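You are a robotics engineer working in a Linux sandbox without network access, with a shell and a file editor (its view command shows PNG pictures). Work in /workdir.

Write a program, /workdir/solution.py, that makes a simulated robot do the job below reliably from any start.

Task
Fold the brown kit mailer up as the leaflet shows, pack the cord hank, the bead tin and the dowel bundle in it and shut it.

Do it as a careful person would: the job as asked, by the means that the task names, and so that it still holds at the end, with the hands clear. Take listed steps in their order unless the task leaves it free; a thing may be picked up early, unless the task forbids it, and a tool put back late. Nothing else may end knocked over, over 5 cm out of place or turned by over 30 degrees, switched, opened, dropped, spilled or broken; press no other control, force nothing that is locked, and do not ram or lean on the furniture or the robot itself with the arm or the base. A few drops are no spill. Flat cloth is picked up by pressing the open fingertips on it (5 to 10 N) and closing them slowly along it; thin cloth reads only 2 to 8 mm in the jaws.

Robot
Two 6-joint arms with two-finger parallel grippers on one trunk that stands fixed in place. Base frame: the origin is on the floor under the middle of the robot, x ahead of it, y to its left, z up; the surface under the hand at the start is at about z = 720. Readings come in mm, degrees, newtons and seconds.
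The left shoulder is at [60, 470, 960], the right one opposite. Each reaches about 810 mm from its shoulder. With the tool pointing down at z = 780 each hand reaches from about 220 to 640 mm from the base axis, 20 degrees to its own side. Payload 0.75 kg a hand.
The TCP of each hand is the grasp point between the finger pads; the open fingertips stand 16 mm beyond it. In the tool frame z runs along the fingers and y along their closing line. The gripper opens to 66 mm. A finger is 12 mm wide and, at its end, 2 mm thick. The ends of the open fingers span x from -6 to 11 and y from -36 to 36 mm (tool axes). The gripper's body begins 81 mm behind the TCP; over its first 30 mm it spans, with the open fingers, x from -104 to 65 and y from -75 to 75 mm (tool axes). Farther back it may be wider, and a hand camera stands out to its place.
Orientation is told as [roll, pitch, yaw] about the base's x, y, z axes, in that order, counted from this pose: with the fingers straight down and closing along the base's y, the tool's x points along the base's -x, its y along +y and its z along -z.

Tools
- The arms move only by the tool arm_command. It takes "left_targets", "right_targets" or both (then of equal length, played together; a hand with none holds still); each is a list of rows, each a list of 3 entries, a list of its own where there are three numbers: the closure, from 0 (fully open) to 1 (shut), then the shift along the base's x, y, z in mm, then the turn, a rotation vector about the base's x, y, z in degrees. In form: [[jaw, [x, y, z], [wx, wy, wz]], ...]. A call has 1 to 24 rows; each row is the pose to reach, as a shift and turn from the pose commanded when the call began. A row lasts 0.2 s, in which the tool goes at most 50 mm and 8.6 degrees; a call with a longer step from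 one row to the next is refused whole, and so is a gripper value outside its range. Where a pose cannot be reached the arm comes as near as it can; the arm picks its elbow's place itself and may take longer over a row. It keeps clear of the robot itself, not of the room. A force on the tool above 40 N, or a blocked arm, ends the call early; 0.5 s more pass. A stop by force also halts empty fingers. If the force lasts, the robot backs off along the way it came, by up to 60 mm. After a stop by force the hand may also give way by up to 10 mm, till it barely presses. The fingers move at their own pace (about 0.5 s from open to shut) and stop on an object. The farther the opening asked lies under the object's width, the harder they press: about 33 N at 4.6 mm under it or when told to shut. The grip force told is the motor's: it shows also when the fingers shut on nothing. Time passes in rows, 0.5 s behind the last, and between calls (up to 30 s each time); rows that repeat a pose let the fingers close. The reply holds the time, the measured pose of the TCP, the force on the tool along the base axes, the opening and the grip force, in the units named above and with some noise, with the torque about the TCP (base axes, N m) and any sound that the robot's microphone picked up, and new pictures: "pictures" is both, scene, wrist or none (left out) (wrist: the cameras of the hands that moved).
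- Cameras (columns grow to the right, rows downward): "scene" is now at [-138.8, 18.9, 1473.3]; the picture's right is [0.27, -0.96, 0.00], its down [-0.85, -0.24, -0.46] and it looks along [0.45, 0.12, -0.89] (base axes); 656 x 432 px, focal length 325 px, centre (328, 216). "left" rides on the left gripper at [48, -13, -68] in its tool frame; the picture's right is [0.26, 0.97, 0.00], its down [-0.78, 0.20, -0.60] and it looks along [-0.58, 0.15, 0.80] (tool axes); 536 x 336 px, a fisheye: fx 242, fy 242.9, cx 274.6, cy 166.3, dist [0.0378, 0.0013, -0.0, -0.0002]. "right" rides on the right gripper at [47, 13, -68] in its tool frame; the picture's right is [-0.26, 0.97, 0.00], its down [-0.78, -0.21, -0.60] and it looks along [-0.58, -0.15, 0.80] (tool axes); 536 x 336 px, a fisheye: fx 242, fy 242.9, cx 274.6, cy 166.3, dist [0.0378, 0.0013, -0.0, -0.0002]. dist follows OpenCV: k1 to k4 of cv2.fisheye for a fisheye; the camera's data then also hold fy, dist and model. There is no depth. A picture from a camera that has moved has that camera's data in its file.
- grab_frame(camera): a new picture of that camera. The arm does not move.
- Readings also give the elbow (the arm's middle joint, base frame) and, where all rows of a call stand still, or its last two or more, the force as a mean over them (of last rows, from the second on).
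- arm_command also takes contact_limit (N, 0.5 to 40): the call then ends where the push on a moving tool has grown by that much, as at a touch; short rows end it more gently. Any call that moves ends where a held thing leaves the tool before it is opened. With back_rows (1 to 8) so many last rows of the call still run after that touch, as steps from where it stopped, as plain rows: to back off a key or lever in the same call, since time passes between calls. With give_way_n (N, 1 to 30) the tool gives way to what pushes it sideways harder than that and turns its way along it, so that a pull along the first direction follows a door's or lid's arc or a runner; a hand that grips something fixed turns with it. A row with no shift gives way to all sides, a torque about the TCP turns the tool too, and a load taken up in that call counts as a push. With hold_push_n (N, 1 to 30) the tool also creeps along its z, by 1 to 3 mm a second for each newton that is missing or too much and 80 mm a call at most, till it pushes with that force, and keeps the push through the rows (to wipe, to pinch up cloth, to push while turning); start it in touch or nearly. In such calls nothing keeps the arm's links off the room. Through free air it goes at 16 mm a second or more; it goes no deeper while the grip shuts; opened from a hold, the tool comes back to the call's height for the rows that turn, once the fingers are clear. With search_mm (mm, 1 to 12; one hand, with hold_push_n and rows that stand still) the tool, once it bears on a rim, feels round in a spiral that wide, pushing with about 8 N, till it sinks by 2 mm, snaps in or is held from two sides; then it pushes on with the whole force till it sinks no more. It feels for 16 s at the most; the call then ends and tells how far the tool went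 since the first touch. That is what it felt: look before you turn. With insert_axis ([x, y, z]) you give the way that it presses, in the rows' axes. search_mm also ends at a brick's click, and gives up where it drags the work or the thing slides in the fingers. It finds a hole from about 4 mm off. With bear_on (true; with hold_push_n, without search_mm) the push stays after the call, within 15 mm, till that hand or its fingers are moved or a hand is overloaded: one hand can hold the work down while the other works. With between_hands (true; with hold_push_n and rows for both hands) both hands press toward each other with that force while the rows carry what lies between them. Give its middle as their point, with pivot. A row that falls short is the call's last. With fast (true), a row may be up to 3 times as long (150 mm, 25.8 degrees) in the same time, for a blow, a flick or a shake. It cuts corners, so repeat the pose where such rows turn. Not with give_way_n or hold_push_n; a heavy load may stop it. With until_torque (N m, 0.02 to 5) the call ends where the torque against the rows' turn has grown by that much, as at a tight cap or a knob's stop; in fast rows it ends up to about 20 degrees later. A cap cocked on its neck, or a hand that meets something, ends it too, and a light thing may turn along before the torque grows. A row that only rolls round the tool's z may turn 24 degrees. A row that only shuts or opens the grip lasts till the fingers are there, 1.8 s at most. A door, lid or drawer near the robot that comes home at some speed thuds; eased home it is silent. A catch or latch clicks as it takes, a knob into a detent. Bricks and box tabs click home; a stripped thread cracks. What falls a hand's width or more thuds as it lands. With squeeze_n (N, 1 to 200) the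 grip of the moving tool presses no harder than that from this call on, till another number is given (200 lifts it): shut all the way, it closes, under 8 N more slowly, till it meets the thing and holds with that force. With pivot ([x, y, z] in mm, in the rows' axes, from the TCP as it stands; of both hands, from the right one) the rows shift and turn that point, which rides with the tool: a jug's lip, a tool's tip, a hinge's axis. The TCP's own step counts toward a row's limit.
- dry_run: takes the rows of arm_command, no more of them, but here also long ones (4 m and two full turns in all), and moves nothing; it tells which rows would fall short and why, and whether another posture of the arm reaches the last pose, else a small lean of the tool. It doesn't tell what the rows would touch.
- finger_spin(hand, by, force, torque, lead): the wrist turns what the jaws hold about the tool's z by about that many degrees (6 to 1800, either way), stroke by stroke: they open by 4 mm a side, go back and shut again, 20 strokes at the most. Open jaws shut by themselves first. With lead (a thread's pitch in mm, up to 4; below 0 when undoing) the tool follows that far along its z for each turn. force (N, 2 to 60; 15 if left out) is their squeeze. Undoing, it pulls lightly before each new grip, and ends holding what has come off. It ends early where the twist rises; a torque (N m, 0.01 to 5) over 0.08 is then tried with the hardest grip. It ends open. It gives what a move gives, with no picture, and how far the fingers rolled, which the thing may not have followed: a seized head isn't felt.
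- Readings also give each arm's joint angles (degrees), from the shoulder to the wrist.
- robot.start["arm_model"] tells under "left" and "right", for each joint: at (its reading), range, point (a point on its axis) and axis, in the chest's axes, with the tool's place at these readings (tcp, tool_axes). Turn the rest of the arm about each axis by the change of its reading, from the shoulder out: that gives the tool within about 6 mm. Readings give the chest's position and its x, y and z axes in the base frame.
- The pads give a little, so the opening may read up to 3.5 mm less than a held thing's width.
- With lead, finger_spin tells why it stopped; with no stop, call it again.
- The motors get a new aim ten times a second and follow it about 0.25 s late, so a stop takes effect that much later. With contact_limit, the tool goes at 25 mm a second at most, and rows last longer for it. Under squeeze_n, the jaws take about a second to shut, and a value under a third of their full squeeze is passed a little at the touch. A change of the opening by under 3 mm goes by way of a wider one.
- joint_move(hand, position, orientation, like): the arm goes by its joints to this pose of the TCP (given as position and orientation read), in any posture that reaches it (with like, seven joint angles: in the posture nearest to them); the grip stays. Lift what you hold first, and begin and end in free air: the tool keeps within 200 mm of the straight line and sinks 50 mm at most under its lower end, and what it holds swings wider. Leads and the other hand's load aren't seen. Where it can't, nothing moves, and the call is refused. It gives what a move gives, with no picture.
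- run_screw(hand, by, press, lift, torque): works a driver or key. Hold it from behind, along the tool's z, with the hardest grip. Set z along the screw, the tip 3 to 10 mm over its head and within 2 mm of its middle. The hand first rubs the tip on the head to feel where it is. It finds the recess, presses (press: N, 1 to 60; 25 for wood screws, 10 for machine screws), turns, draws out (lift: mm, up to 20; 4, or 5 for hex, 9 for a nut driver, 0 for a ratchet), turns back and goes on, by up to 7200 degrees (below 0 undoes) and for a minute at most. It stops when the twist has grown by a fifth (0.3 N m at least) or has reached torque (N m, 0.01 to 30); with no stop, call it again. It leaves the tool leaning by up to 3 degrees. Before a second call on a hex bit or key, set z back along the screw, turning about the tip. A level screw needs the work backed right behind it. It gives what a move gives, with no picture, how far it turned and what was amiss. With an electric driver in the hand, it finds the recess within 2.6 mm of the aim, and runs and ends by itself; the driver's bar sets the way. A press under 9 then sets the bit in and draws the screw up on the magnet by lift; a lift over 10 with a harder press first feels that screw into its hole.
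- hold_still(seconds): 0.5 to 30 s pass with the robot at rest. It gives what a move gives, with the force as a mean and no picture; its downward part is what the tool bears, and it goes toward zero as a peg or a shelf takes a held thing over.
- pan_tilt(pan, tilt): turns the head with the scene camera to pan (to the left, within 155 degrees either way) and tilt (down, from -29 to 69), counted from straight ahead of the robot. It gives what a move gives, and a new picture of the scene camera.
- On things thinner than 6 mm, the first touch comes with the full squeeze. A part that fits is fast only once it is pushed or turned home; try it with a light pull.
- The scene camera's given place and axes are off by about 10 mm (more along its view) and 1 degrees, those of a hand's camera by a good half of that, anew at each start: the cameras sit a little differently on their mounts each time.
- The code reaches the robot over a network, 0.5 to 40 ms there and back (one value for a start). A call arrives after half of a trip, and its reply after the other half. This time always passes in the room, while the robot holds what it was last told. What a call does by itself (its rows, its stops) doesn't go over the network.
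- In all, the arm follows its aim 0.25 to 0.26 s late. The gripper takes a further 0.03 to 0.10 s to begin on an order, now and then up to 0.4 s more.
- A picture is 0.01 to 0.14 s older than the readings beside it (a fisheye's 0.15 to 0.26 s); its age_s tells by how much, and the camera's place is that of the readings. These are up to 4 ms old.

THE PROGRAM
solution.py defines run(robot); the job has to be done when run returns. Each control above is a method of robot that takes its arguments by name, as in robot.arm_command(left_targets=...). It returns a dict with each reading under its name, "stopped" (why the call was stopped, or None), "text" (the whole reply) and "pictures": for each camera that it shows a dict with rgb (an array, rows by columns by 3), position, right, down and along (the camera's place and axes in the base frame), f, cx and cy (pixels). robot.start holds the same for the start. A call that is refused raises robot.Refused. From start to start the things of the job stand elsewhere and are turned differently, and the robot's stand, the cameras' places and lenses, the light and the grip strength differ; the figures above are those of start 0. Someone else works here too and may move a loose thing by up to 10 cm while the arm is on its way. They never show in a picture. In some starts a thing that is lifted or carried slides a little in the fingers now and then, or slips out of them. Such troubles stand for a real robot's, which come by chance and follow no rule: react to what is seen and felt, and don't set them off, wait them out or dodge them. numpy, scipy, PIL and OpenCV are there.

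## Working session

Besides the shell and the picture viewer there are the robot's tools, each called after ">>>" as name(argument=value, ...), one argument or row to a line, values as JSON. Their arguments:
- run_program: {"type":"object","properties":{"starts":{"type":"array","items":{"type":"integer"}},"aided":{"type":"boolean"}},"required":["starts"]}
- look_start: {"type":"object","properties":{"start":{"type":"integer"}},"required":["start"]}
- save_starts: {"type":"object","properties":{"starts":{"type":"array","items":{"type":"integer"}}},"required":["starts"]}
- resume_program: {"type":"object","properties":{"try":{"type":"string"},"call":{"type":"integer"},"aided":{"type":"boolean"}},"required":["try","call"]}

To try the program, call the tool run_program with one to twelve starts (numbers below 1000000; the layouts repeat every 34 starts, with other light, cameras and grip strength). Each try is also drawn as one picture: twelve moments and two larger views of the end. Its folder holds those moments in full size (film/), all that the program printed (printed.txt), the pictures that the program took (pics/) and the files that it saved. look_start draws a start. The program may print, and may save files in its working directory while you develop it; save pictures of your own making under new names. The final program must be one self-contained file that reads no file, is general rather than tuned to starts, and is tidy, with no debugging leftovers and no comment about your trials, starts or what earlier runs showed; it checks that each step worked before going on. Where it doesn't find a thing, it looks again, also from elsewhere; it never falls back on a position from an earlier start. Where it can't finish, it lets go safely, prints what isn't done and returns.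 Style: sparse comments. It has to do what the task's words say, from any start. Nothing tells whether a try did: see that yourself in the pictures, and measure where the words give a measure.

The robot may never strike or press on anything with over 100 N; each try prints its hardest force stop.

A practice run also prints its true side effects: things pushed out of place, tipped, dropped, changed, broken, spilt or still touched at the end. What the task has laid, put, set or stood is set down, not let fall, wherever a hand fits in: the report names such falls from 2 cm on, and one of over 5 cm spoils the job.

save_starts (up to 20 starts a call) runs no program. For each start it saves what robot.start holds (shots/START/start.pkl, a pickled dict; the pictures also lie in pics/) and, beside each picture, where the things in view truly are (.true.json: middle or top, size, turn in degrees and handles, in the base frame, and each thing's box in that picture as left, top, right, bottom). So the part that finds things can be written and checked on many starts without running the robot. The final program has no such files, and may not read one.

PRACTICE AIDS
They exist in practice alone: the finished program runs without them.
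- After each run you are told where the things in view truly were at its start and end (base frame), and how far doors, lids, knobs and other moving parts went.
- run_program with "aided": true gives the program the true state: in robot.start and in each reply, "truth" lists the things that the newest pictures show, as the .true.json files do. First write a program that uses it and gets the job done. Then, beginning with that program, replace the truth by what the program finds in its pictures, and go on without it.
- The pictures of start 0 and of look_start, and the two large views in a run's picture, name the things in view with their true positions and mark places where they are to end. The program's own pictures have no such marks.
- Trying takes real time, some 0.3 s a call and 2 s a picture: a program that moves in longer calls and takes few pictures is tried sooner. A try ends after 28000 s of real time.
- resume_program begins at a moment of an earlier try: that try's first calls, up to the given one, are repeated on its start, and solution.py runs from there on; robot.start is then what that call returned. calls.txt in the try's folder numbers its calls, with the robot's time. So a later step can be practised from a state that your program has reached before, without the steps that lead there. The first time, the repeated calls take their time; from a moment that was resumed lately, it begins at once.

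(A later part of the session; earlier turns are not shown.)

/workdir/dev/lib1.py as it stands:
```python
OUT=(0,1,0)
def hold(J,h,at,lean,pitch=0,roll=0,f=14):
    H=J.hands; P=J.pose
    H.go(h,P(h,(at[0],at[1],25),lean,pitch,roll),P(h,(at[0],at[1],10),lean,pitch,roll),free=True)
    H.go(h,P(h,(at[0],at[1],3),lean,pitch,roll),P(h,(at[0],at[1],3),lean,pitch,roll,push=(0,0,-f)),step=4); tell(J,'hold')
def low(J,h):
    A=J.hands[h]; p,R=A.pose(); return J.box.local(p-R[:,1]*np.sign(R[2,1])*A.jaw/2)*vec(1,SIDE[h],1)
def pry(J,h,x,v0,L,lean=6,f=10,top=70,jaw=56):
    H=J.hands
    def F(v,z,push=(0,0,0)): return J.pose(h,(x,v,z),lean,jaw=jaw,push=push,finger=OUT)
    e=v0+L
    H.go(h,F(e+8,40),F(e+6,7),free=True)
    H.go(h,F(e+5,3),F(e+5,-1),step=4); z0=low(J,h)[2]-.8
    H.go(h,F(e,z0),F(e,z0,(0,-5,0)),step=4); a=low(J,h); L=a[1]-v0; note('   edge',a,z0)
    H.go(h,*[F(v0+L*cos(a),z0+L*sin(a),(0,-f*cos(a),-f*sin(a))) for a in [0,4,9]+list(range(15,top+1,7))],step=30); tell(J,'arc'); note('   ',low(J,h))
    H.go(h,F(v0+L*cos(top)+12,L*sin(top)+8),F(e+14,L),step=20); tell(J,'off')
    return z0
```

```bash
cd /workdir && ls && ls src dev runs && wc -l src/* dev/*.py && cat mk.py
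```

```text
__pycache__
build.sh
dev
mk.py
pics
runs
shots
solution.py
src
start0
tmp
dev:
base.py
e1.py
e2.py
flatfit.py
hands.py
harness.py
lib1.py
model.py
x1.py
x2.py
x3.py
x4.py
x5.py
x6.py

runs:
003_start4
004_start4
004_start8
005_start8
006_start14
007_start14
008_start14
009_start14
010_start14
011_start14
012_start14
013_start14
014_start14
015_start14
016_start14
017_start14
018_start14
019_start14
020_start14

src:
a_geom.py
b_view.py
c_blank.py
c_panels.py
d_job.py
  235 src/a_geom.py
   81 src/b_view.py
  168 src/c_blank.py
   41 src/c_panels.py
   60 src/d_job.py
   57 dev/base.py
   24 dev/e1.py
   31 dev/e2.py
   40 dev/flatfit.py
   47 dev/hands.py
   60 dev/harness.py
   17 dev/lib1.py
   77 dev/model.py
   19 dev/x1.py
   21 dev/x2.py
   14 dev/x3.py
   20 dev/x4.py
   25 dev/x5.py
   16 dev/x6.py
 1053 total
#!/usr/bin/env python3
import sys,glob,base64,zlib,pickle,py_compile
exp=sys.argv[1]; cp=sys.argv[2] if len(sys.argv)>2 else None
s=''.join(open(f).read() for f in sorted(glob.glob('/workdir/src/*.py')))+open('/workdir/dev/harness.py').read()
s+='RESUME=%r\n'%(base64.b64encode(zlib.compress(open(cp,'rb').read())).decode() if cp else None)
if cp: print('resume at call',pickle.load(open(cp,'rb'))[0])
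s+=open('/workdir/dev/lib1.py').read()+open(f'/workdir/dev/{exp}.py').read()
open('/workdir/solution.py','w').write(s); py_compile.compile('/workdir/solution.py',doraise=True)
```

```bash
cd /workdir && cat src/a_geom.py src/b_view.py
```

```text
"""Folds a roll-end mailer, packs three things in it and shuts it. Lengths in mm, angles in degrees."""
from collections import namedtuple

import cv2
import numpy as np
from scipy.optimize import least_squares
from scipy.spatial.transform import Rotation

SIDE = {'left': 1, 'right': -1}
OTHER = {'left': 'right', 'right': 'left'}
DOWN = np.diag([-1., 1., -1.])
UP = np.array([0., 0., 1.])
TABLE = 720.
CARD = 2.8


class Trouble(Exception):
    pass


# ---------------------------------------------------------------- geometry

def vec(*a):
    return np.array(a, float)


def unit(v):
    v = np.asarray(v, float)
    return v / np.linalg.norm(v, axis=-1, keepdims=True)


def turn(w):
    return cv2.Rodrigues(np.radians(np.asarray(w, float)))[0]


def turn_of(R):
    return Rotation.from_matrix(R).as_rotvec(degrees=True)


def rx(a):
    return turn([a, 0, 0])


def ry(a):
    return turn([0, a, 0])


def rz(a):
    return turn([0, 0, a])


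def sin(a):
    return np.sin(np.radians(a))


def cos(a):
    return np.cos(np.radians(a))


def atan2(y, x):
    return np.degrees(np.arctan2(y, x))


def wrap(a, period=360):
    return (a + period / 2) % period - period / 2


# ---------------------------------------------------------------- arms

JOINT_LOW = vec(-175, -104, 2, -175, 8, -175)
JOINT_HIGH = vec(175, 70, 178, 175, 126, 175)
DEAD_BAND = vec(.16, .66, .37, .26, .19, .26)
SAG = vec(0, .85, .3, 0, 0, 0)
STIFFNESS = vec(1., 4.6, 4., .9, 3., .2)  # N m per degree
TIP = vec(3.5, 0, 15.6)

# A waypoint: the point between the fingertips, the tool's axes, the opening and a force to exert there.
Way = namedtuple('Way', 'p R jaw push', defaults=(None, np.zeros(3)))


def shoulder(hand):
    return vec(60, 470 * SIDE[hand], 960)


def forward(hand, q):
    s = SIDE[hand]
    R = rz(-s * q[0]) @ ry(q[1])
    p = shoulder(hand) + R @ vec(60, 0, 300)
    R = R @ ry(q[2])
    p = p + 300 * R[:, 2]
    R = R @ rz(-s * q[3]) @ ry(q[4]) @ rz(-s * q[5])
    return p + 200 * R[:, 2], R


def inverse(hand, p, R):
    s = SIDE[hand]
    w = p - 200 * R[:, 2] - shoulder(hand)
    upper, flat, d = np.hypot(60, 300), np.hypot(w[0], w[1]), np.linalg.norm(w)
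    heading, rise = atan2(w[1], w[0]), atan2(flat, w[2])
    q1 = rise - np.degrees(np.arccos(min(1, (upper ** 2 + d * d - 9e4) / (2 * upper * d)))) - 11.31
    fore = rise + np.degrees(np.arccos(min(1, (9e4 + d * d - upper ** 2) / (600 * d))))
    M = (rz(heading) @ ry(fore)).T @ R
    return vec(-s * heading, q1, fore - q1, -s * atan2(M[1, 2], M[0, 2]),
               np.degrees(np.arccos(np.clip(M[2, 2], -1, 1))), -s * atan2(M[2, 1], -M[2, 0]))


def read_pose(reply, hand):
    R = Rotation.from_euler('xyz', reply[hand + '_orientation'], degrees=True).as_matrix() @ DOWN
    return np.array(reply[hand + '_position'], float), R


def camera_pose(picture):
    axes = np.array([picture['right'], picture['down'], picture['along']], float).T
    return np.array(picture['position'], float), Rotation.from_matrix(axes).as_matrix()


def subdivide(last, waypoints, step, swing):
    """Rows of waypoints, one for each hand, no longer than step and swing."""
    rows = []
    for points in waypoints:
        points = [b._replace(jaw=a.jaw) if b.jaw is None else b for a, b in zip(last, points)]
        legs = [(a, b, turn_of(b.R @ a.R.T)) for a, b in zip(last, points)]
        n = int(np.ceil(max(max(np.linalg.norm(b.p - a.p) / step, np.linalg.norm(w) / swing, 1) for a, b, w in legs) - 1e-3))
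        rows += [[Way(a.p + (b.p - a.p) * f, turn(w * f) @ a.R, a.jaw + (b.jaw - a.jaw) * f, a.push + (b.push - a.push) * f)
                  for a, b, w in legs] for f in np.arange(1, n + 1) / n]
        last = points
    return rows


class Arm:
    """One arm in true coordinates: undoes the joints' offsets, sag and friction."""

    def __init__(self, name, reply):
        self.name, self.side = name, SIDE[name]
        self.offset, self.mount, self.bias, self.lead = np.zeros(6), np.zeros(6), np.zeros(6), np.zeros(6)
        self.take(reply)
        self.sent = forward(name, self.q - SAG)
        self.aim = self.q.copy()
        self.jaw, self.push = self.gap, np.zeros(3)
        (p, R), (camera_p, camera_R) = read_pose(reply, name), camera_pose(reply['pictures'][name])
        self.seat = R.T @ (camera_p - p), R.T @ camera_R

    def take(self, reply):
        self.q = inverse(self.name, *read_pose(reply, self.name))
        self.gap = float(reply[self.name + '_finger_gap'])
        self.force = np.array(reply.get(self.name + '_mean force', reply[self.name + '_contact_force']), float)

    def pose(self, q=None):
        """The point between the fingertips and the tool's axes."""
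        p, R = forward(self.name, (self.q if q is None else q) + self.offset)
        return p + R @ TIP, R

    def joints(self, tip, R):
        return inverse(self.name, tip - R @ TIP, R) - self.offset

    def margin(self, tip, R):
        q = self.joints(tip, R)
        return min((q - JOINT_LOW).min(), (JOINT_HIGH - q).min())

    def jacobian(self, q):
        tip = self.pose(q)[0]
        return np.array([self.pose(q + step)[0] - tip for step in np.eye(6) * .01]) * 100

    def command(self, q, push):
        self.lead = np.clip(self.lead + (q - self.aim) / .12, -1, 1)
        self.aim, self.push = q, push
        strain = np.degrees(self.jacobian(q) @ push / 1000) / STIFFNESS if push.any() else 0
        return forward(self.name, q - SAG + self.bias + DEAD_BAND * self.lead + strain)

    def here(self):
        return Way(*self.pose(self.aim), self.jaw, self.push)


class Hands:
    def __init__(self, robot):
        self.robot, self.reply = robot, robot.start
        self.arms = {h: Arm(h, robot.start) for h in SIDE}

    def __getitem__(self, hand):
        return self.arms[hand]

    def take(self, reply):
        self.reply = reply
        for arm in self.arms.values():
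            arm.take(reply)
        return reply

    def move(self, paths, step=38., swing=7., rest=0, free=False, pictures='none', **options):
        """paths: hand -> waypoints (tip, axes, opening), as many for each hand. free: nothing is touched."""
        arms = [self[h] for h in paths]
        dense = subdivide([a.here() for a in arms], zip(*paths.values()), step, swing)
        dense += [dense[-1]] * rest
        for i, arm in enumerate(arms):
            if min(arm.margin(*points[i][:2]) for points in dense) < 0:
                raise Trouble("a place is out of the %s hand's reach" % arm.name)
            if free:
                arm.aim = arm.q.copy()
        rows = [[Way(*a.command(a.joints(w.p, w.R), w.push), w.jaw) for a, w in zip(arms, points)] for points in dense]
        done = self.send(arms, subdivide([Way(*a.sent, a.jaw) for a in arms], rows, 49.5, 8.5), pictures, options)
        if done and free:
            for arm in arms:
                arm.bias += .7 * np.clip(arm.aim - arm.q, -1, 1) * (np.abs(arm.lead) > .9)
        return done

    def send(self, arms, rows, pictures, options):
        size = int(np.ceil(len(rows) / np.ceil(len(rows) / 24)))
        for first in range(0, len(rows), size):
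            part = list(zip(*rows[first:first + size]))
            targets = {a.name + '_targets': [[float(np.clip(1 - jaw / 66, 0, 1)), (p - a.sent[0]).tolist(),
                                              turn_of(R @ a.sent[1].T).tolist()] for p, R, jaw, _ in mine]
                       for a, mine in zip(arms, part)}
            reply = self.take(self.robot.arm_command(
                **targets, pictures=pictures if first + size >= len(rows) else 'none', **options))
            broken = bool(reply['stopped']) or 'out of reach' in reply['text']
            for arm, mine in zip(arms, part):
                arm.sent, arm.jaw = mine[-1][:2], mine[-1][2]
                if broken:
                    arm.sent, arm.aim = read_pose(reply, arm.name), arm.q.copy()
                    arm.bias, arm.lead, arm.push = np.zeros(6), np.zeros(6), np.zeros(3)
            if broken:
                return False
        return True

    def go(self, hand, *waypoints, **options):
        return self.move({hand: waypoints}, **options)

    def settle(self, hands, within=.8, tries=3):
        for _ in range(tries):
            off = [h for h in hands if np.linalg.norm(self[h].pose()[0] - self[h].pose(self[h].aim)[0]) > within]
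            if not off:
                break
            self.move({h: [self[h].here()] for h in off}, free=True)

    def look(self, camera):
        return View(self.robot.grab_frame(camera=camera)['pictures'][camera], self.arms.get(camera))


# ---------------------------------------------------------------- pictures

def sample(image, px):
    px = np.asarray(px, np.float32)
    return cv2.remap(image, px[..., 0], px[..., 1], cv2.INTER_LINEAR, borderMode=cv2.BORDER_REPLICATE)


class View:
    def __init__(self, picture, arm=None):
        self.data, self.arm = picture, arm
        self.rgb = cv2.GaussianBlur(np.asarray(picture['rgb'], np.float32), (0, 0), .6)
        self.red = np.ascontiguousarray(self.rgb[..., 0])
        self.brown = self.rgb @ np.float32([1, -.75, -.25])
        self.p, self.R = camera_pose(picture)
        if arm:
            self.seat, self.gap = arm.seat, arm.gap
            R = self.R @ arm.seat[1].T
            self.q = inverse(arm.name, self.p - R @ arm.seat[0], R)
            self.p, self.R = self.placed(arm.offset, arm.mount)

    def seated(self, mount):
        return self.seat[0] + mount[3:], turn(mount[:3]) @ self.seat[1]

    def placed(self, offset, mount):
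        p, R = forward(self.arm.name, self.q + offset)
        seat_p, seat_R = self.seated(mount)
        return p + R @ seat_p, R @ seat_R

    def project(self, points, pose=None):
        p, R = pose or (self.p, self.R)
        X, c = (points - p) @ R, self.data
        if 'dist' in c:
            r = np.maximum(np.hypot(X[..., 0], X[..., 1]), 1e-9)
            t, k = np.arctan2(r, X[..., 2]), c['dist']
            t2 = t * t
            scale = t * (1 + t2 * (k[0] + t2 * (k[1] + t2 * (k[2] + t2 * k[3])))) / r
        else:
            scale = 1 / np.maximum(X[..., 2], 1e-6)
        return np.stack([c['f'] * scale * X[..., 0] + c['cx'], c.get('fy', c['f']) * scale * X[..., 1] + c['cy']], -1)

    def inside(self, px, border=4):
        h, w = self.red.shape
        ok = (px[..., 0] > border) & (px[..., 0] < w - 1 - border) & (px[..., 1] > border) & (px[..., 1] < h - 1 - border)
        if 'dist' in self.data:
            ok &= np.hypot(px[..., 0] - self.data['cx'], px[..., 1] - self.data['cy']) < 262
        return ok

    def plan(self, xs, ys, z):
        """The picture laid flat on a level plane, and where it shows that plane."""
        X, Y = np.meshgrid(xs, ys, indexing='ij')
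        px = self.project(np.stack([X, Y, np.full_like(X, z)], -1))
        return sample(self.rgb, px), self.inside(px)

    def across(self, points, along, outward, pose=None):
        """Pixels of edge points and their outward normals in the picture."""
        px = self.project(points, pose)
        t = self.project(points + .5 * along, pose) - px
        n = unit(np.stack([t[:, 1], -t[:, 0]], 1) + 1e-12)
        return px, n * np.sign(((self.project(points + .5 * outward, pose) - px) * n).sum(1))[:, None]


def steps(image, px, n, reach):
    """How much the picture falls outward, every half pixel within reach."""
    s = np.arange(-reach - 1, reach + 1.01, .5)
    line = sample(image, px[:, None] + s[None, :, None] * n[:, None])
    return s[2:-2], line[:, :-4] - line[:, 4:], line[:, :-4]


def peaks(s, score):
    k, i = np.clip(score.argmax(1), 1, len(s) - 2), np.arange(len(score))
    a, b, c = score[i, k - 1], score[i, k], score[i, k + 1]
    return s[k] + .5 * np.clip(.5 * (a - c) / np.minimum(a - 2 * b + c, -1e-6), -1, 1), (i, k)


def card_map(rgb, seen):
    """1 on card, -1 on the table, 0 where it is neither."""
    tint = (rgb @ np.float32([1, -.75, -.25])) / (rgb.mean(-1) + 12)
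    bright = rgb[..., 0] > .4 * np.percentile(rgb[..., 0][seen & (tint > .05)], 75) if (seen & (tint > .05)).any() else seen
    return np.float32(((tint > .05) & (tint < .5) & bright) * 1. - ((tint < -.03) & (rgb[..., 1] > .95 * rgb[..., 2]))) * seen
```

```bash
cd /workdir && cat src/c_blank.py src/c_panels.py src/d_job.py
```

```text
# ---------------------------------------------------------------- the flat blank
# Box frame: origin under the base's middle, x toward the lid, y to the left.

RIM = [(269, 0), (269, 58), (266, 69), (259, 76), (250, 79), (217.5, 79), (217.5, 83.5), (211, 83.5), (192, 132),
       (159, 132), (135, 116), (122, 105), (116, 94), None, (109, 92), (108, 114), (93, 139), (61, 139), None,
       (55, 141), (55, 151), (51, 151), (48, 213), (40, 213), None, (15, 213), (0, 213), (-15, 213), None, (-40, 213),
       (-48, 213), (-51, 151), (-55, 151), (-55, 141), None, (-61, 139), (-93, 139), (-108, 114), (-109, 92),
       (-111, 88), (-111, 20)]
SLOTS = [(39, 85), (17, 85), (17, 89), (39, 89), None, (-17, 85), (-39, 85), (-39, 89), (-17, 89)]
OUTLINE = np.array([p for p in RIM if p] + [(p[0], -p[1]) for p in RIM[::-1] if p], float)


def rim_points(line, spacing=5.):
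    points, normals = [], []
    for a, b in zip(line, line[1:]):
        if a and b and np.hypot(b[0] - a[0], b[1] - a[1]) > 6:
            a, b = vec(*a), vec(*b)
            t, n = unit(b - a), max(1, int(np.linalg.norm(b - a) / spacing))
            for f in (np.arange(n) + .5) / n:
                p = a + 1.5 * t + (b - a - 3 * t) * f
                points += [(p[0], p[1], CARD), (p[0], -p[1], CARD)]
                normals += [(t[1], -t[0], 0), (t[1], t[0], 0)]
    return np.array(points), np.array(normals)


BLANK = rim_points(RIM + [None] + SLOTS)


class Frame:
    def __init__(self, x, y, yaw):
        self.x, self.y, self.yaw = x, y, yaw
        self.origin, self.R = vec(x, y, TABLE), rz(yaw)

    def __call__(self, *p):
        return self.origin + np.asarray(p[0] if len(p) == 1 else p, float) @ self.R.T

    def local(self, p):
        return (p - self.origin) @ self.R

    def values(self):
        return vec(self.x, self.y, self.yaw)


def search_blank(view, near, reach, yaws, scales=(1.,), cell=4.):
    """The place where the blank's shape best covers what looks like card."""
    span = int(300 / cell)
    grid = np.arange(-span - int(reach / cell), span + int(reach / cell) + 1) * cell
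    seen = card_map(*view.plan(near[0] + grid, near[1] + grid, TABLE + CARD))
    best = (-np.inf,)
    for yaw in yaws:
        for scale in scales:
            shape = np.zeros((2 * span + 1,) * 2, np.uint8)
            corners = (OUTLINE @ rz(yaw)[:2, :2].T * scale / cell + span)[:, ::-1]
            cv2.fillPoly(shape, [np.int32(corners * 16)], 1, shift=4)
            band = cv2.dilate(shape, np.ones((13, 13))) - cv2.erode(shape, np.ones((13, 13)))
            weight = np.float32(band * (2. * shape - 1) + .25 * shape)
            score = cv2.matchTemplate(seen, weight, cv2.TM_CCORR) / np.abs(weight).sum()
            i, j = np.unravel_index(score.argmax(), score.shape)
            if score[i, j] > best[0]:
                best = score[i, j], Frame(near[0] + grid[i + span], near[1] + grid[j + span], yaw), scale
    return best


def blank_edges(view, frame, pose, reach):
    """Points of the blank's rim, the pixels where they are found and the normals there."""
    points, out = frame(BLANK[0]), BLANK[1] @ frame.R.T
    points[:, 2] -= CARD / 2 * (((pose[0] - points) * out).sum(1) > 0)
    px, n = view.across(points, np.cross(out, UP), out, pose)
    s, tint, _ = steps(view.brown, px, n, reach)
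    _, fall, level = steps(view.red, px, n, reach)
    off, at = peaks(s, tint if reach > 3 else np.where(tint > 2, fall, 0))
    ok = view.inside(px) & (tint[at] > 5) & (level[at] - fall[at] > .3 * level[at])
    return frame.local(points[ok]), (px + off[:, None] * n)[ok], n[ok]


def edge_misses(view, frame, pose, edges):
    return ((view.project(frame(edges[0]), pose) - edges[1]) * edges[2]).sum(1)


def fit_camera(view, frame, pose, reaches=(18, 12, 8, 5, 3, 3)):
    """Moves the camera till the blank fits its picture; gives the pose and the edges that fit."""
    def moved(x):
        return pose[0] + x[3:], turn(x[:3]) @ pose[1]
    x = np.zeros(6)
    for reach in reaches:
        edges = blank_edges(view, frame, moved(x), reach)
        x = least_squares(lambda x: np.r_[edge_misses(view, frame, moved(x), edges) * 6 / reach, x[:3] / 4, x[3:] / 15],
                          x, loss='cauchy', max_nfev=12).x
    good = np.abs(edge_misses(view, frame, moved(x), edges)) < 1.2
    return moved(x), tuple(e[good] for e in edges), good.mean() if len(good) else 0.


def match_blank(view, frame):
    """Where a hand's camera stands in the box frame, or None."""
    _, found, scale = search_blank(view, frame.origin, 88, frame.yaw + np.arange(-12, 13, 3), (.9, .95, 1, 1.05, 1.1))
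    back = frame.R @ found.R.T
    guess = frame.origin + back @ (view.p - found.origin) / scale, back @ view.R
    fits = [fit_camera(view, frame, pose) for pose in (guess, (view.p, view.R))]
    (p, R), edges, share = max(fits, key=lambda f: len(f[1][0]))
    return (frame.local(p), frame.R.T @ R) if len(edges[0]) > 70 and share > .65 else None


# ---------------------------------------------------------------- calibration

def finger_edges(gap):
    """Outline of the fingertips in the tool frame: points, directions, outward directions."""
    lines = [((7.3, -.4, 15.6), (-.2, -.4, 15.6), (0, 0, 1), 5), ((-1.9, -.2, 13.6), (-13.4, 2.7, -20), (-1, 0, 0), 10),
             ((8.7, 1.8, 13.6), (14.3, 10.2, -10), (1, 0, 0), 10)]
    rows = []
    for s in (1, -1):
        for a, b, out, count in lines:
            a, b = (vec(p[0], s * (gap / 2 + p[1]), p[2]) for p in (a, b))
            rows += [(a + (b - a) * f, unit(b - a), out) for f in np.linspace(0, 1, count)]
    return tuple(np.array(column, float) for column in zip(*rows))


def match_fingers(views):
    """The fingertips' edges in pictures taken with the same opening."""
    view = views[0]
    image = np.mean([np.log(v.rgb.mean(-1) + 8) for v in views], 0)
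    points, along, out = finger_edges(view.gap)
    p, R = view.seat
    px, n = view.across(points, along, out, view.seat)
    grid = np.arange(-15, 15.1, 1.25)
    shifts = np.stack(np.meshgrid(grid, grid, grid), -1).reshape(-1, 3)
    px = view.project(points[None] - shifts[:, None], view.seat)
    x = shifts[np.minimum(sample(image, px + 2.5 * n) - sample(image, px - 2.5 * n), .7).sum(1).argmax()]
    for reach in (5, 3, 3):
        px, n = view.across(points, along, out, (p + x, R))
        s, fall, _ = steps(np.exp(image), px, n, reach)
        off, at = peaks(s, -fall)
        ok = fall[at] < -8
        edges = points[ok], (px + off[:, None] * n)[ok], n[ok]
        x = least_squares(lambda x: ((view.project(edges[0], (p + x, R)) - edges[1]) * edges[2]).sum(1), x, loss='cauchy').x
    return view, edges, x


def solve_calibration(hands, frame, matches, fingers):
    """Joint offsets, camera mounts and the blank's place, from all pictures at once."""
    spread = np.r_[np.tile(np.r_[1.5, 1, 1, 3, 2, 3, [.7] * 3, [6] * 3], 2), 30, 30, 5]
    start = np.r_[np.zeros(24), frame.values()]
    part = {'left': slice(0, 12), 'right': slice(12, 24)}
    marks = np.array([(x, y, z) for x in (-40, 40) for y in (-40, 40) for z in (0, 120)], float)

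    def misses(x):
        box, out = Frame(*x[24:]), []
        for view, (p, R) in matches:
            mine = x[part[view.arm.name]]
            told_p, told_R = view.placed(mine[:6], mine[6:])
            out.append((box.local(told_p + marks @ told_R.T) - p - marks @ R.T).ravel())
        return np.array(out)

    def residual(x):
        out = [misses(x).ravel() / 1.7, (x - start) / spread]
        for view, edges, _ in fingers:
            pose = view.seated(x[part[view.arm.name]][6:])
            out.append(((view.project(edges[0], pose) - edges[1]) * edges[2]).sum(1) / 1.5)
        return np.concatenate(out)

    x = start.copy()
    for view, _, shift in fingers:
        x[part[view.arm.name]][9:] = shift
    x = least_squares(residual, x, x_scale=spread, loss='soft_l1').x
    for h in SIDE:
        hands[h].offset, hands[h].mount = x[part[h]][:6], x[part[h]][6:]
    return Frame(*x[24:]), np.sqrt((misses(x) ** 2).mean(1))


# ---------------------------------------------------------------- the hinged panels

def mirrored(half):
    return half + [(x, -y) for x, y in half[::-1]]


def panel_table():
    """name -> parent, a point of the crease, its axis and the outline, all as on the flat blank."""
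    table = {
        'base': (None, (0, 0), (1, 0), mirrored([(-54, 93), (54, 93)])),
        'front': ('base', (-54, 0), (0, 1), mirrored([(-54, 90), (-111, 90)])),
        'back': ('base', (54, 0), (0, -1), mirrored([(54, 90), (112, 90)])),
        'lid': ('back', (112, 0), (0, -1), mirrored([(112, 82), (216.7, 82)])),
        'tuck': ('lid', (216.7, 0), (0, -1), mirrored([(216.7, 79), (250, 79), (259, 76), (266, 69), (269, 58)]))}
    for hand, s in SIDE.items():
        for name, parent, y, outline in (
                ('front ear', 'front', 90, [(-57, 90), (-61, 139), (-93, 139), (-108, 114), (-109, 90)]),
                ('back ear', 'back', 90, [(57, 90), (61, 139), (93, 139), (108, 114), (109, 90)]),
                ('outer', 'base', 93.2, [(-55, 93.2), (-55, 151.2), (55, 151.2), (55, 93.2)]),
                ('top', hand + ' outer', 151.2, [(-51, 151.2), (-51, 158.1), (51, 158.1), (51, 151.2)]),
                ('inner', hand + ' top', 158.1, [(-51, 158.1), (-48, 213), (48, 213), (51, 158.1)]),
                ('wing', 'lid', 82, [(114, 82), (116, 94), (122, 105), (135, 116), (159, 132), (192, 132), (211, 82)])):
            table[hand + ' ' + name] = (parent, (0, s * y), (s, 0), [(x, s * y) for x, y in outline])
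    return {name: (parent, vec(*at, CARD / 2), vec(*axis, 0), np.c_[outline, np.full(len(outline), CARD / 2)])
            for name, (parent, at, axis, outline) in table.items()}


PANELS = panel_table()


def folded(angles):
    """name -> shift and turn that take a panel from the flat blank to its place."""
    places = {None: (np.zeros(3), np.eye(3))}
    for name, (parent, at, axis, _) in PANELS.items():
        p, R = places[parent]
        bend = turn(axis * angles.get(name, 0.))
        places[name] = p + R @ (at - bend @ at), R @ bend
    del places[None]
    return places


# ---------------------------------------------------------------- the job

def attitude(side, lean=0., pitch=0., roll=0.):
    """Tool axes in the box frame. lean: fingers toward the box's middle; pitch: fingers toward the lid."""
    return rx(-side * lean) @ ry(-pitch) @ rz(-side * roll) @ DOWN


class Job:
    def __init__(self, robot):
        self.robot, self.hands = robot, Hands(robot)
        self.box = None

    def pose(self, hand, at, lean=0., pitch=0., roll=0., jaw=0., push=(0, 0, 0), finger=None):
        """A waypoint from box coordinates whose y counts toward that hand's side.
        finger: a direction; the fingertip that lies that way goes to the place, not the point between them."""
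        flip = vec(1, SIDE[hand], 1)
        at, R = flip * at, attitude(SIDE[hand], lean, pitch, roll)
        if finger is not None:
            at = at - R[:, 1] * np.sign(R[:, 1] @ (flip * finger)) * jaw / 2
        return Way(self.box(at), self.box.R @ R, jaw, self.box.R @ (flip * push))

    def rest(self, hands=SIDE, jaw=None):
        self.hands.move({h: [Way(vec(330, 330 * SIDE[h], 950), DOWN, jaw)] for h in hands}, free=True)

    def find_blank(self):
        self.rest(jaw=66)
        for pan, tilt in ((0, 58), (15, 64), (-15, 52)):
            reply = self.hands.take(self.robot.pan_tilt(pan=pan, tilt=tilt))
            self.scene = View(reply['pictures']['scene'])
            score, self.box, _ = search_blank(self.scene, (330, 0), 280, np.arange(-60, 61, 3))
            if score > .4:
                return
        raise Trouble('the flat mailer is not to be seen')

    def calibrate(self):
        stations = [((0, 130, 150), 30, -10, 0), ((-10, 125, 90), 50, 0, 0), ((40, 130, 120), 15, 0, 90),
                    ((100, 120, 130), 20, 10, 120), ((10, 170, 70), 25, 20, 70), ((-20, 110, 110), 10, -15, 30)]
        views, matches = {h: [] for h in SIDE}, []
        for at, lean, pitch, roll in stations:
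            paths = {}
            for h in SIDE:
                for out in range(0, 200, 15):
                    tip, R = self.pose(h, at, lean, pitch, roll)[:2]
                    tip = tip + out * unit(vec(-.3, SIDE[h], 0))
                    tip[0] += max(0, 215 - (tip - 150 * R[:, 2])[0])
                    if self.hands[h].margin(tip, R) > 6:
                        paths[h] = [Way(tip, R, 66)]
                        break
            self.hands.move(paths, rest=1, free=True, pictures='wrist')
            for h in paths:
                view = View(self.hands.reply['pictures'][h], self.hands[h])
                views[h].append(view)
                found = match_blank(view, self.box)
                if found:
                    matches.append((view, found))
        fingers = [match_fingers(views[h]) for h in SIDE]
        self.box, misses = solve_calibration(self.hands, self.box, matches, fingers)
        note('calibrated', self.box.values(), misses, [(self.hands[h].offset, self.hands[h].mount) for h in SIDE])
```

```bash
cd /workdir && cat dev/harness.py dev/lib1.py dev/model.py; cat dev/x6.py
```

```text
import pickle, base64, zlib, traceback
np.set_printoptions(precision=1, suppress=True, linewidth=200)
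def note(*a):
    with open('out.txt', 'a') as f: print(*a, file=f)
def short(n):
    n = n.replace('brown kit mailer', '').strip()
    return {'front wall':'F','back wall':'B','lid':'Lid','tuck flap':'Tuck'}.get(n) or n.replace('left ','l').replace('right ','r').replace('front ear','FE').replace('back ear','BE').replace('outer wall','O').replace('wall top','T').replace('inner wall','I').replace('lid wing','W')
class Spy:
    def __init__(s, robot, n=0):
        s._r, s.start, s.Refused, s.n, s.log, s.last = robot, robot.start, robot.Refused, n, [], robot.start
    def __getattr__(s, k):
        def call(**kw):
            r = getattr(s._r, k)(**kw); s.n += 1; s.last = dict(s.last, **r)
            s.log.append((s.n, k, kw, {a: b for a, b in r.items() if a != 'pictures'}))
            ex = [l for l in r['text'].split('\n') if not l.startswith(('left_','right_','chest','head','clock','right joints','left joints','stops so far','taken'))]
            if ex: note('   !!', s.n, ex)
            return r
        return call
def truth(J):
    return {t['name']: t for t in J.robot.last.get('truth') or []}
def angles(J):
    return {short(n): t['now'] for n, t in truth(J).items() if 'now' in t}
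def true_box(J):
    t = truth(J).get('brown kit mailer')
    return None if t is None else vec(t['centre'][0], t['centre'][1], t['yaw'] + 90)
def tell(J, tag=''):
    t = truth(J).get('brown kit mailer'); s = '%3d %-10s' % (J.robot.n, tag)
    if t: s += ' box %s %d %d' % (np.int32(t['centre']), t['yaw'] + 90, t['tilt'])
    for h in SIDE:
        a = J.hands[h]; s += ' %s%s%s' % (h[0].upper(), J.box.local(a.pose()[0]), np.int32(np.round(a.force @ J.box.R)))
    note(s, ' '.join('%s=%.0f' % kv for kv in sorted(angles(J).items()) if abs(kv[1]) > .6))
def snap(J, tag, *cams):
    for c in cams or ('scene',):
        v = J.hands.look(c); im = np.asarray(v.data['rgb'])[:, :, ::-1]
        cv2.imwrite('s_%03d_%s_%s.png' % (J.robot.n, tag, c), im)
        v2 = dict(v.__dict__); v2.pop('rgb'); v2.pop('red'); v2.pop('brown'); v2['arm'] = dict(v.arm.__dict__) if v.arm else None
        pickle.dump((v2, truth(J), J.box.values(), {h: dict(J.hands[h].__dict__) for h in SIDE}), open('s_%03d_%s_%s.pkl' % (J.robot.n, tag, c), 'wb'))
def plain(o):
    if isinstance(o, Frame): return ('FRAME', o.values())
    return o
def checkpoint(J, tag):
    st = {k: plain(v) for k, v in J.__dict__.items() if k not in ('robot', 'hands', 'scene')}
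    pickle.dump((J.robot.n, st, {h: J.hands[h].__dict__ for h in SIDE}), open('cp_%s.pkl' % tag, 'wb'))
    note('== checkpoint', tag, 'call', J.robot.n, 'clock', J.robot.last['clock'])
def begin(robot):
    if RESUME:
        arms = pickle.loads(zlib.decompress(base64.b64decode(RESUME)))[2]; robot.start['pictures'] = {h: dict(position=[0,0,0],right=[1,0,0],down=[0,1,0],along=[0,0,1]) for h in SIDE}
    J = Job(Spy(robot))
    if RESUME:
        J.robot.n, st, arms = pickle.loads(zlib.decompress(base64.b64decode(RESUME)))
        J.__dict__.update({k: Frame(*v[1]) if isinstance(v, tuple) and len(v) == 2 and isinstance(v[0], str) and v[0] == 'FRAME' else v for k, v in st.items()})
        for h in SIDE: J.hands[h].__dict__.update(arms[h])
    return J
def run(robot):
    J = begin(robot)
    try: main(J)
    except Exception: note(traceback.format_exc())
    pickle.dump(J.robot.log, open('log.pkl', 'wb'))
OUT=(0,1,0)
def hold(J,h,at,lean,pitch=0,roll=0,f=14):
    H=J.hands; P=J.pose
    H.go(h,P(h,(at[0],at[1],25),lean,pitch,roll),P(h,(at[0],at[1],10),lean,pitch,roll),free=True)
    H.go(h,P(h,(at[0],at[1],3),lean,pitch,roll),P(h,(at[0],at[1],3),lean,pitch,roll,push=(0,0,-f)),step=4); tell(J,'hold')
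def low(J,h):
    A=J.hands[h]; p,R=A.pose(); return J.box.local(p-R[:,1]*np.sign(R[2,1])*A.jaw/2)*vec(1,SIDE[h],1)
def pry(J,h,x,v0,L,lean=6,f=10,top=70,jaw=56):
    H=J.hands
    def F(v,z,push=(0,0,0)): return J.pose(h,(x,v,z),lean,jaw=jaw,push=push,finger=OUT)
    e=v0+L
    H.go(h,F(e+8,40),F(e+6,7),free=True)
    H.go(h,F(e+5,3),F(e+5,-1),step=4); z0=low(J,h)[2]-.8
    H.go(h,F(e,z0),F(e,z0,(0,-5,0)),step=4); a=low(J,h); L=a[1]-v0; note('   edge',a,z0)
    H.go(h,*[F(v0+L*cos(a),z0+L*sin(a),(0,-f*cos(a),-f*sin(a))) for a in [0,4,9]+list(range(15,top+1,7))],step=30); tell(J,'arc'); note('   ',low(J,h))
    H.go(h,F(v0+L*cos(top)+12,L*sin(top)+8),F(e+14,L),step=20); tell(J,'off')
    return z0
import glob, pickle
exec(''.join(open(f).read() for f in sorted(glob.glob('/workdir/src/*.py'))))
from scipy.spatial import cKDTree, ConvexHull
np.set_printoptions(precision=1, suppress=True, linewidth=200)
def note(*a): print(*a)
def loft(secs):
    "secs: (z,x0,x1,y0,y1)"
    return np.array([(x,y,z) for z,x0,x1,y0,y1 in secs for x in (x0,x1) for y in (y0,y1)],float)
def parts(hand,gap):
    g=gap/2; out={}
    for s,n in ((1,'f+'),(-1,'f-')):
        out[n]=loft([(15.6,-1.2,8.3,s*(g-.4),s*(g+1.1)),(-30,-17,19,s*(g+3.6),s*(g+17.3))])
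        out['r'+n[1]]=loft([(-30,-17,19,s*(g+3.6),s*(g+17.3)),(-55,-24,31,s*(g+4),s*(g+26)),(-81,-24,25,s*(g+4),s*(g+28))])
    c=-13*SIDE[hand]
    out['rail']=loft([(-81,-30,22,-75,75),(-111,-30,22,-75,75)])
    out['house']=loft([(-95,-104,0,-26,26),(-142,-104,0,-26,26)])
    out['cam']=loft([(-64,40,66,c-17,c+17),(-95,20,66,c-17,c+17)])
    out['wrist']=loft([(-111,-36,36,-36,36),(-235,-36,36,-36,36)])
    return out
_c={}
def surface(V,d=4.):
    h=ConvexHull(V); P=[]
    for a,b,c in V[h.simplices]:
        n=int(max(np.linalg.norm(b-a),np.linalg.norm(c-a),np.linalg.norm(c-b))/d)+1
        i,j=np.meshgrid(np.arange(n+1),np.arange(n+1)); k=i+j<=n
        P.append(a+np.outer(i[k]/n,b-a)+np.outer(j[k]/n,c-a))
    P=np.vstack(P); _,u=np.unique(np.round(P/(d*.7)),axis=0,return_index=True)
    return np.vstack([P[u],V])
def cloud(hand,w):
    k=(hand,int(round(w.jaw or 0)))
    if k not in _c: _c[k]={n:surface(V,2.5 if n[0]=='f' else 5.) for n,V in parts(hand,k[1]).items()}
    return {n:w.p+(P-TIP)@w.R.T for n,P in _c[k].items()}
def to_panel(P,name,place):
    p,R=place; L=(P-p)@R; poly=PANELS[name][3][:,:2]
    d=np.full(len(P),1e9); ins=np.ones(len(P),bool); sg=np.sign(np.cross(poly[1]-poly[0],poly[2]-poly[1]))
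    for a,b in zip(poly,np.roll(poly,-1,0)):
        t=b-a; u=np.clip((L[:,:2]-a)@t/(t@t),0,1); d=np.minimum(d,np.linalg.norm(L[:,:2]-a-u[:,None]*t,axis=1))
        ins&=sg*(t[0]*(L[:,1]-a[1])-t[1]*(L[:,0]-a[0]))>=0
    d[ins]=0
    return np.hypot(d,np.maximum(np.abs(L[:,2]-1.4)-1.4,0))
class FakeArm(Arm):
    def __init__(s,n): s.name,s.side,s.offset=n,SIDE[n],np.zeros(6)
class FakeJob(Job):
    def __init__(s,box): s.box=box; s.hands={h:FakeArm(h) for h in SIDE}
def check(J,ways,angles={},lim=10,tag=''):
    "ways: hand->Way (base frame)"
    pl=folded(angles); C={h:cloud(h,w) for h,w in ways.items()}; s=tag
    for h,w in ways.items():
        s+=' |%s m%.0f'%(h[0],J.hands[h].margin(w.p,w.R))
        for n,P in C[h].items():
            L=J.box.local(P)
            if n[0]!='f' and L[:,2].min()<lim+10: s+=' %s/table %.0f'%(n,L[:,2].min())
            deck=np.hypot(np.maximum(P[:,0]-150,0),np.maximum(P[:,2]-895,0)).min()
            if deck<25: s+=' %s/deck %.0f'%(n,deck)
            for k in PANELS:
                if abs(pl[k][1][2,2]-1)<1e-6 and abs(pl[k][0][2])<1e-6: continue
                d=to_panel(L,k,pl[k]).min()
                if d<lim: s+=' %s/%s %.0f'%(n,k.replace('left ','l').replace('right ','r').replace(' ',''),d)
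    if len(C)==2:
        A,B=(np.vstack(list(c.values())) for c in C.values()); s+=' |hh %.0f'%cKDTree(A).query(B)[0].min()
    print(s)
def draw(J,ways,angles={},size=330,k=.62,extra=()):
    pl=folded(angles); faces=[]
    for n,(p,R) in pl.items(): faces.append((p+PANELS[n][3]@R.T,(110,160,200)))
    for h,w in ways.items():
        for n,V in parts(h,w.jaw or 0).items():
            V=J.box.local(w.p+(V-TIP)@w.R.T)
            for t in ConvexHull(V).simplices: faces.append((V[t],(200,120,90) if h=='left' else (90,110,210)))
    ims=[]
    for r,u,o in (((0,-1,0),(0,0,1),.85),((1,0,0),(0,0,1),.85),((0,-1,0),(1,0,0),.58)):
        r,u=vec(*r),vec(*u); f=np.cross(u,r); im=np.full((size,size,3),255,np.uint8)
        for V,c in sorted(faces,key=lambda a:-(a[0]@f).mean()):
            px=np.int32(np.c_[size/2+k*V@r,size*o-k*V@u]*16); n=unit(np.cross(V[1]-V[0],V[2]-V[0])+1e-9)
            cv2.fillPoly(im,[px],[int(x*(.6+.4*abs(n@unit(f+.4*r-.6*u)))) for x in c],cv2.LINE_AA,4)
            if c[2]==200: cv2.polylines(im,[px],True,(20,60,90),1,cv2.LINE_AA,4)
        ims.append(im)
    return np.hstack(ims)
def main(J):
    H=J.hands; h='right'; A=H[h]
    hold(J,'left',(10,35),30,0,f=18)
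    for x,v0,L,key in ((-77,90,49,'rFE'),(0,158,55,'rI')):
        pry(J,h,x,v0,L,top=57)
        if angles(J)[key]<8: continue
        r=L-12
        def G(a,o=3): return J.pose(h,(x,v0+r*cos(a)+o*sin(a),1.4+r*sin(a)-o*cos(a)),np.interp(a,[60,130],[35,10]),0,0)
        H.go(h,J.pose(h,(x,v0+L+12,4),35),G(12),step=20); tell(J,'under')
        H.go(h,*[G(a) for a in (25,40,55,70)],step=12); tell(J,'70')
        for top in (90,120,150,170,185):
            H.go(h,*[G(a) for a in range(60,top,15)]+[G(top)],step=15); tell(J,'to%d'%top)
            if top==150: H.take(J.robot.hold_still(seconds=15))
            H.go(h,*[G(a) for a in range(top,29,-15)],step=15); tell(J,'   back')
        H.go(h,J.pose(h,(x,v0+L+12,70),25))
    H.take(J.robot.hold_still(seconds=25)); tell(J,'wait')
```

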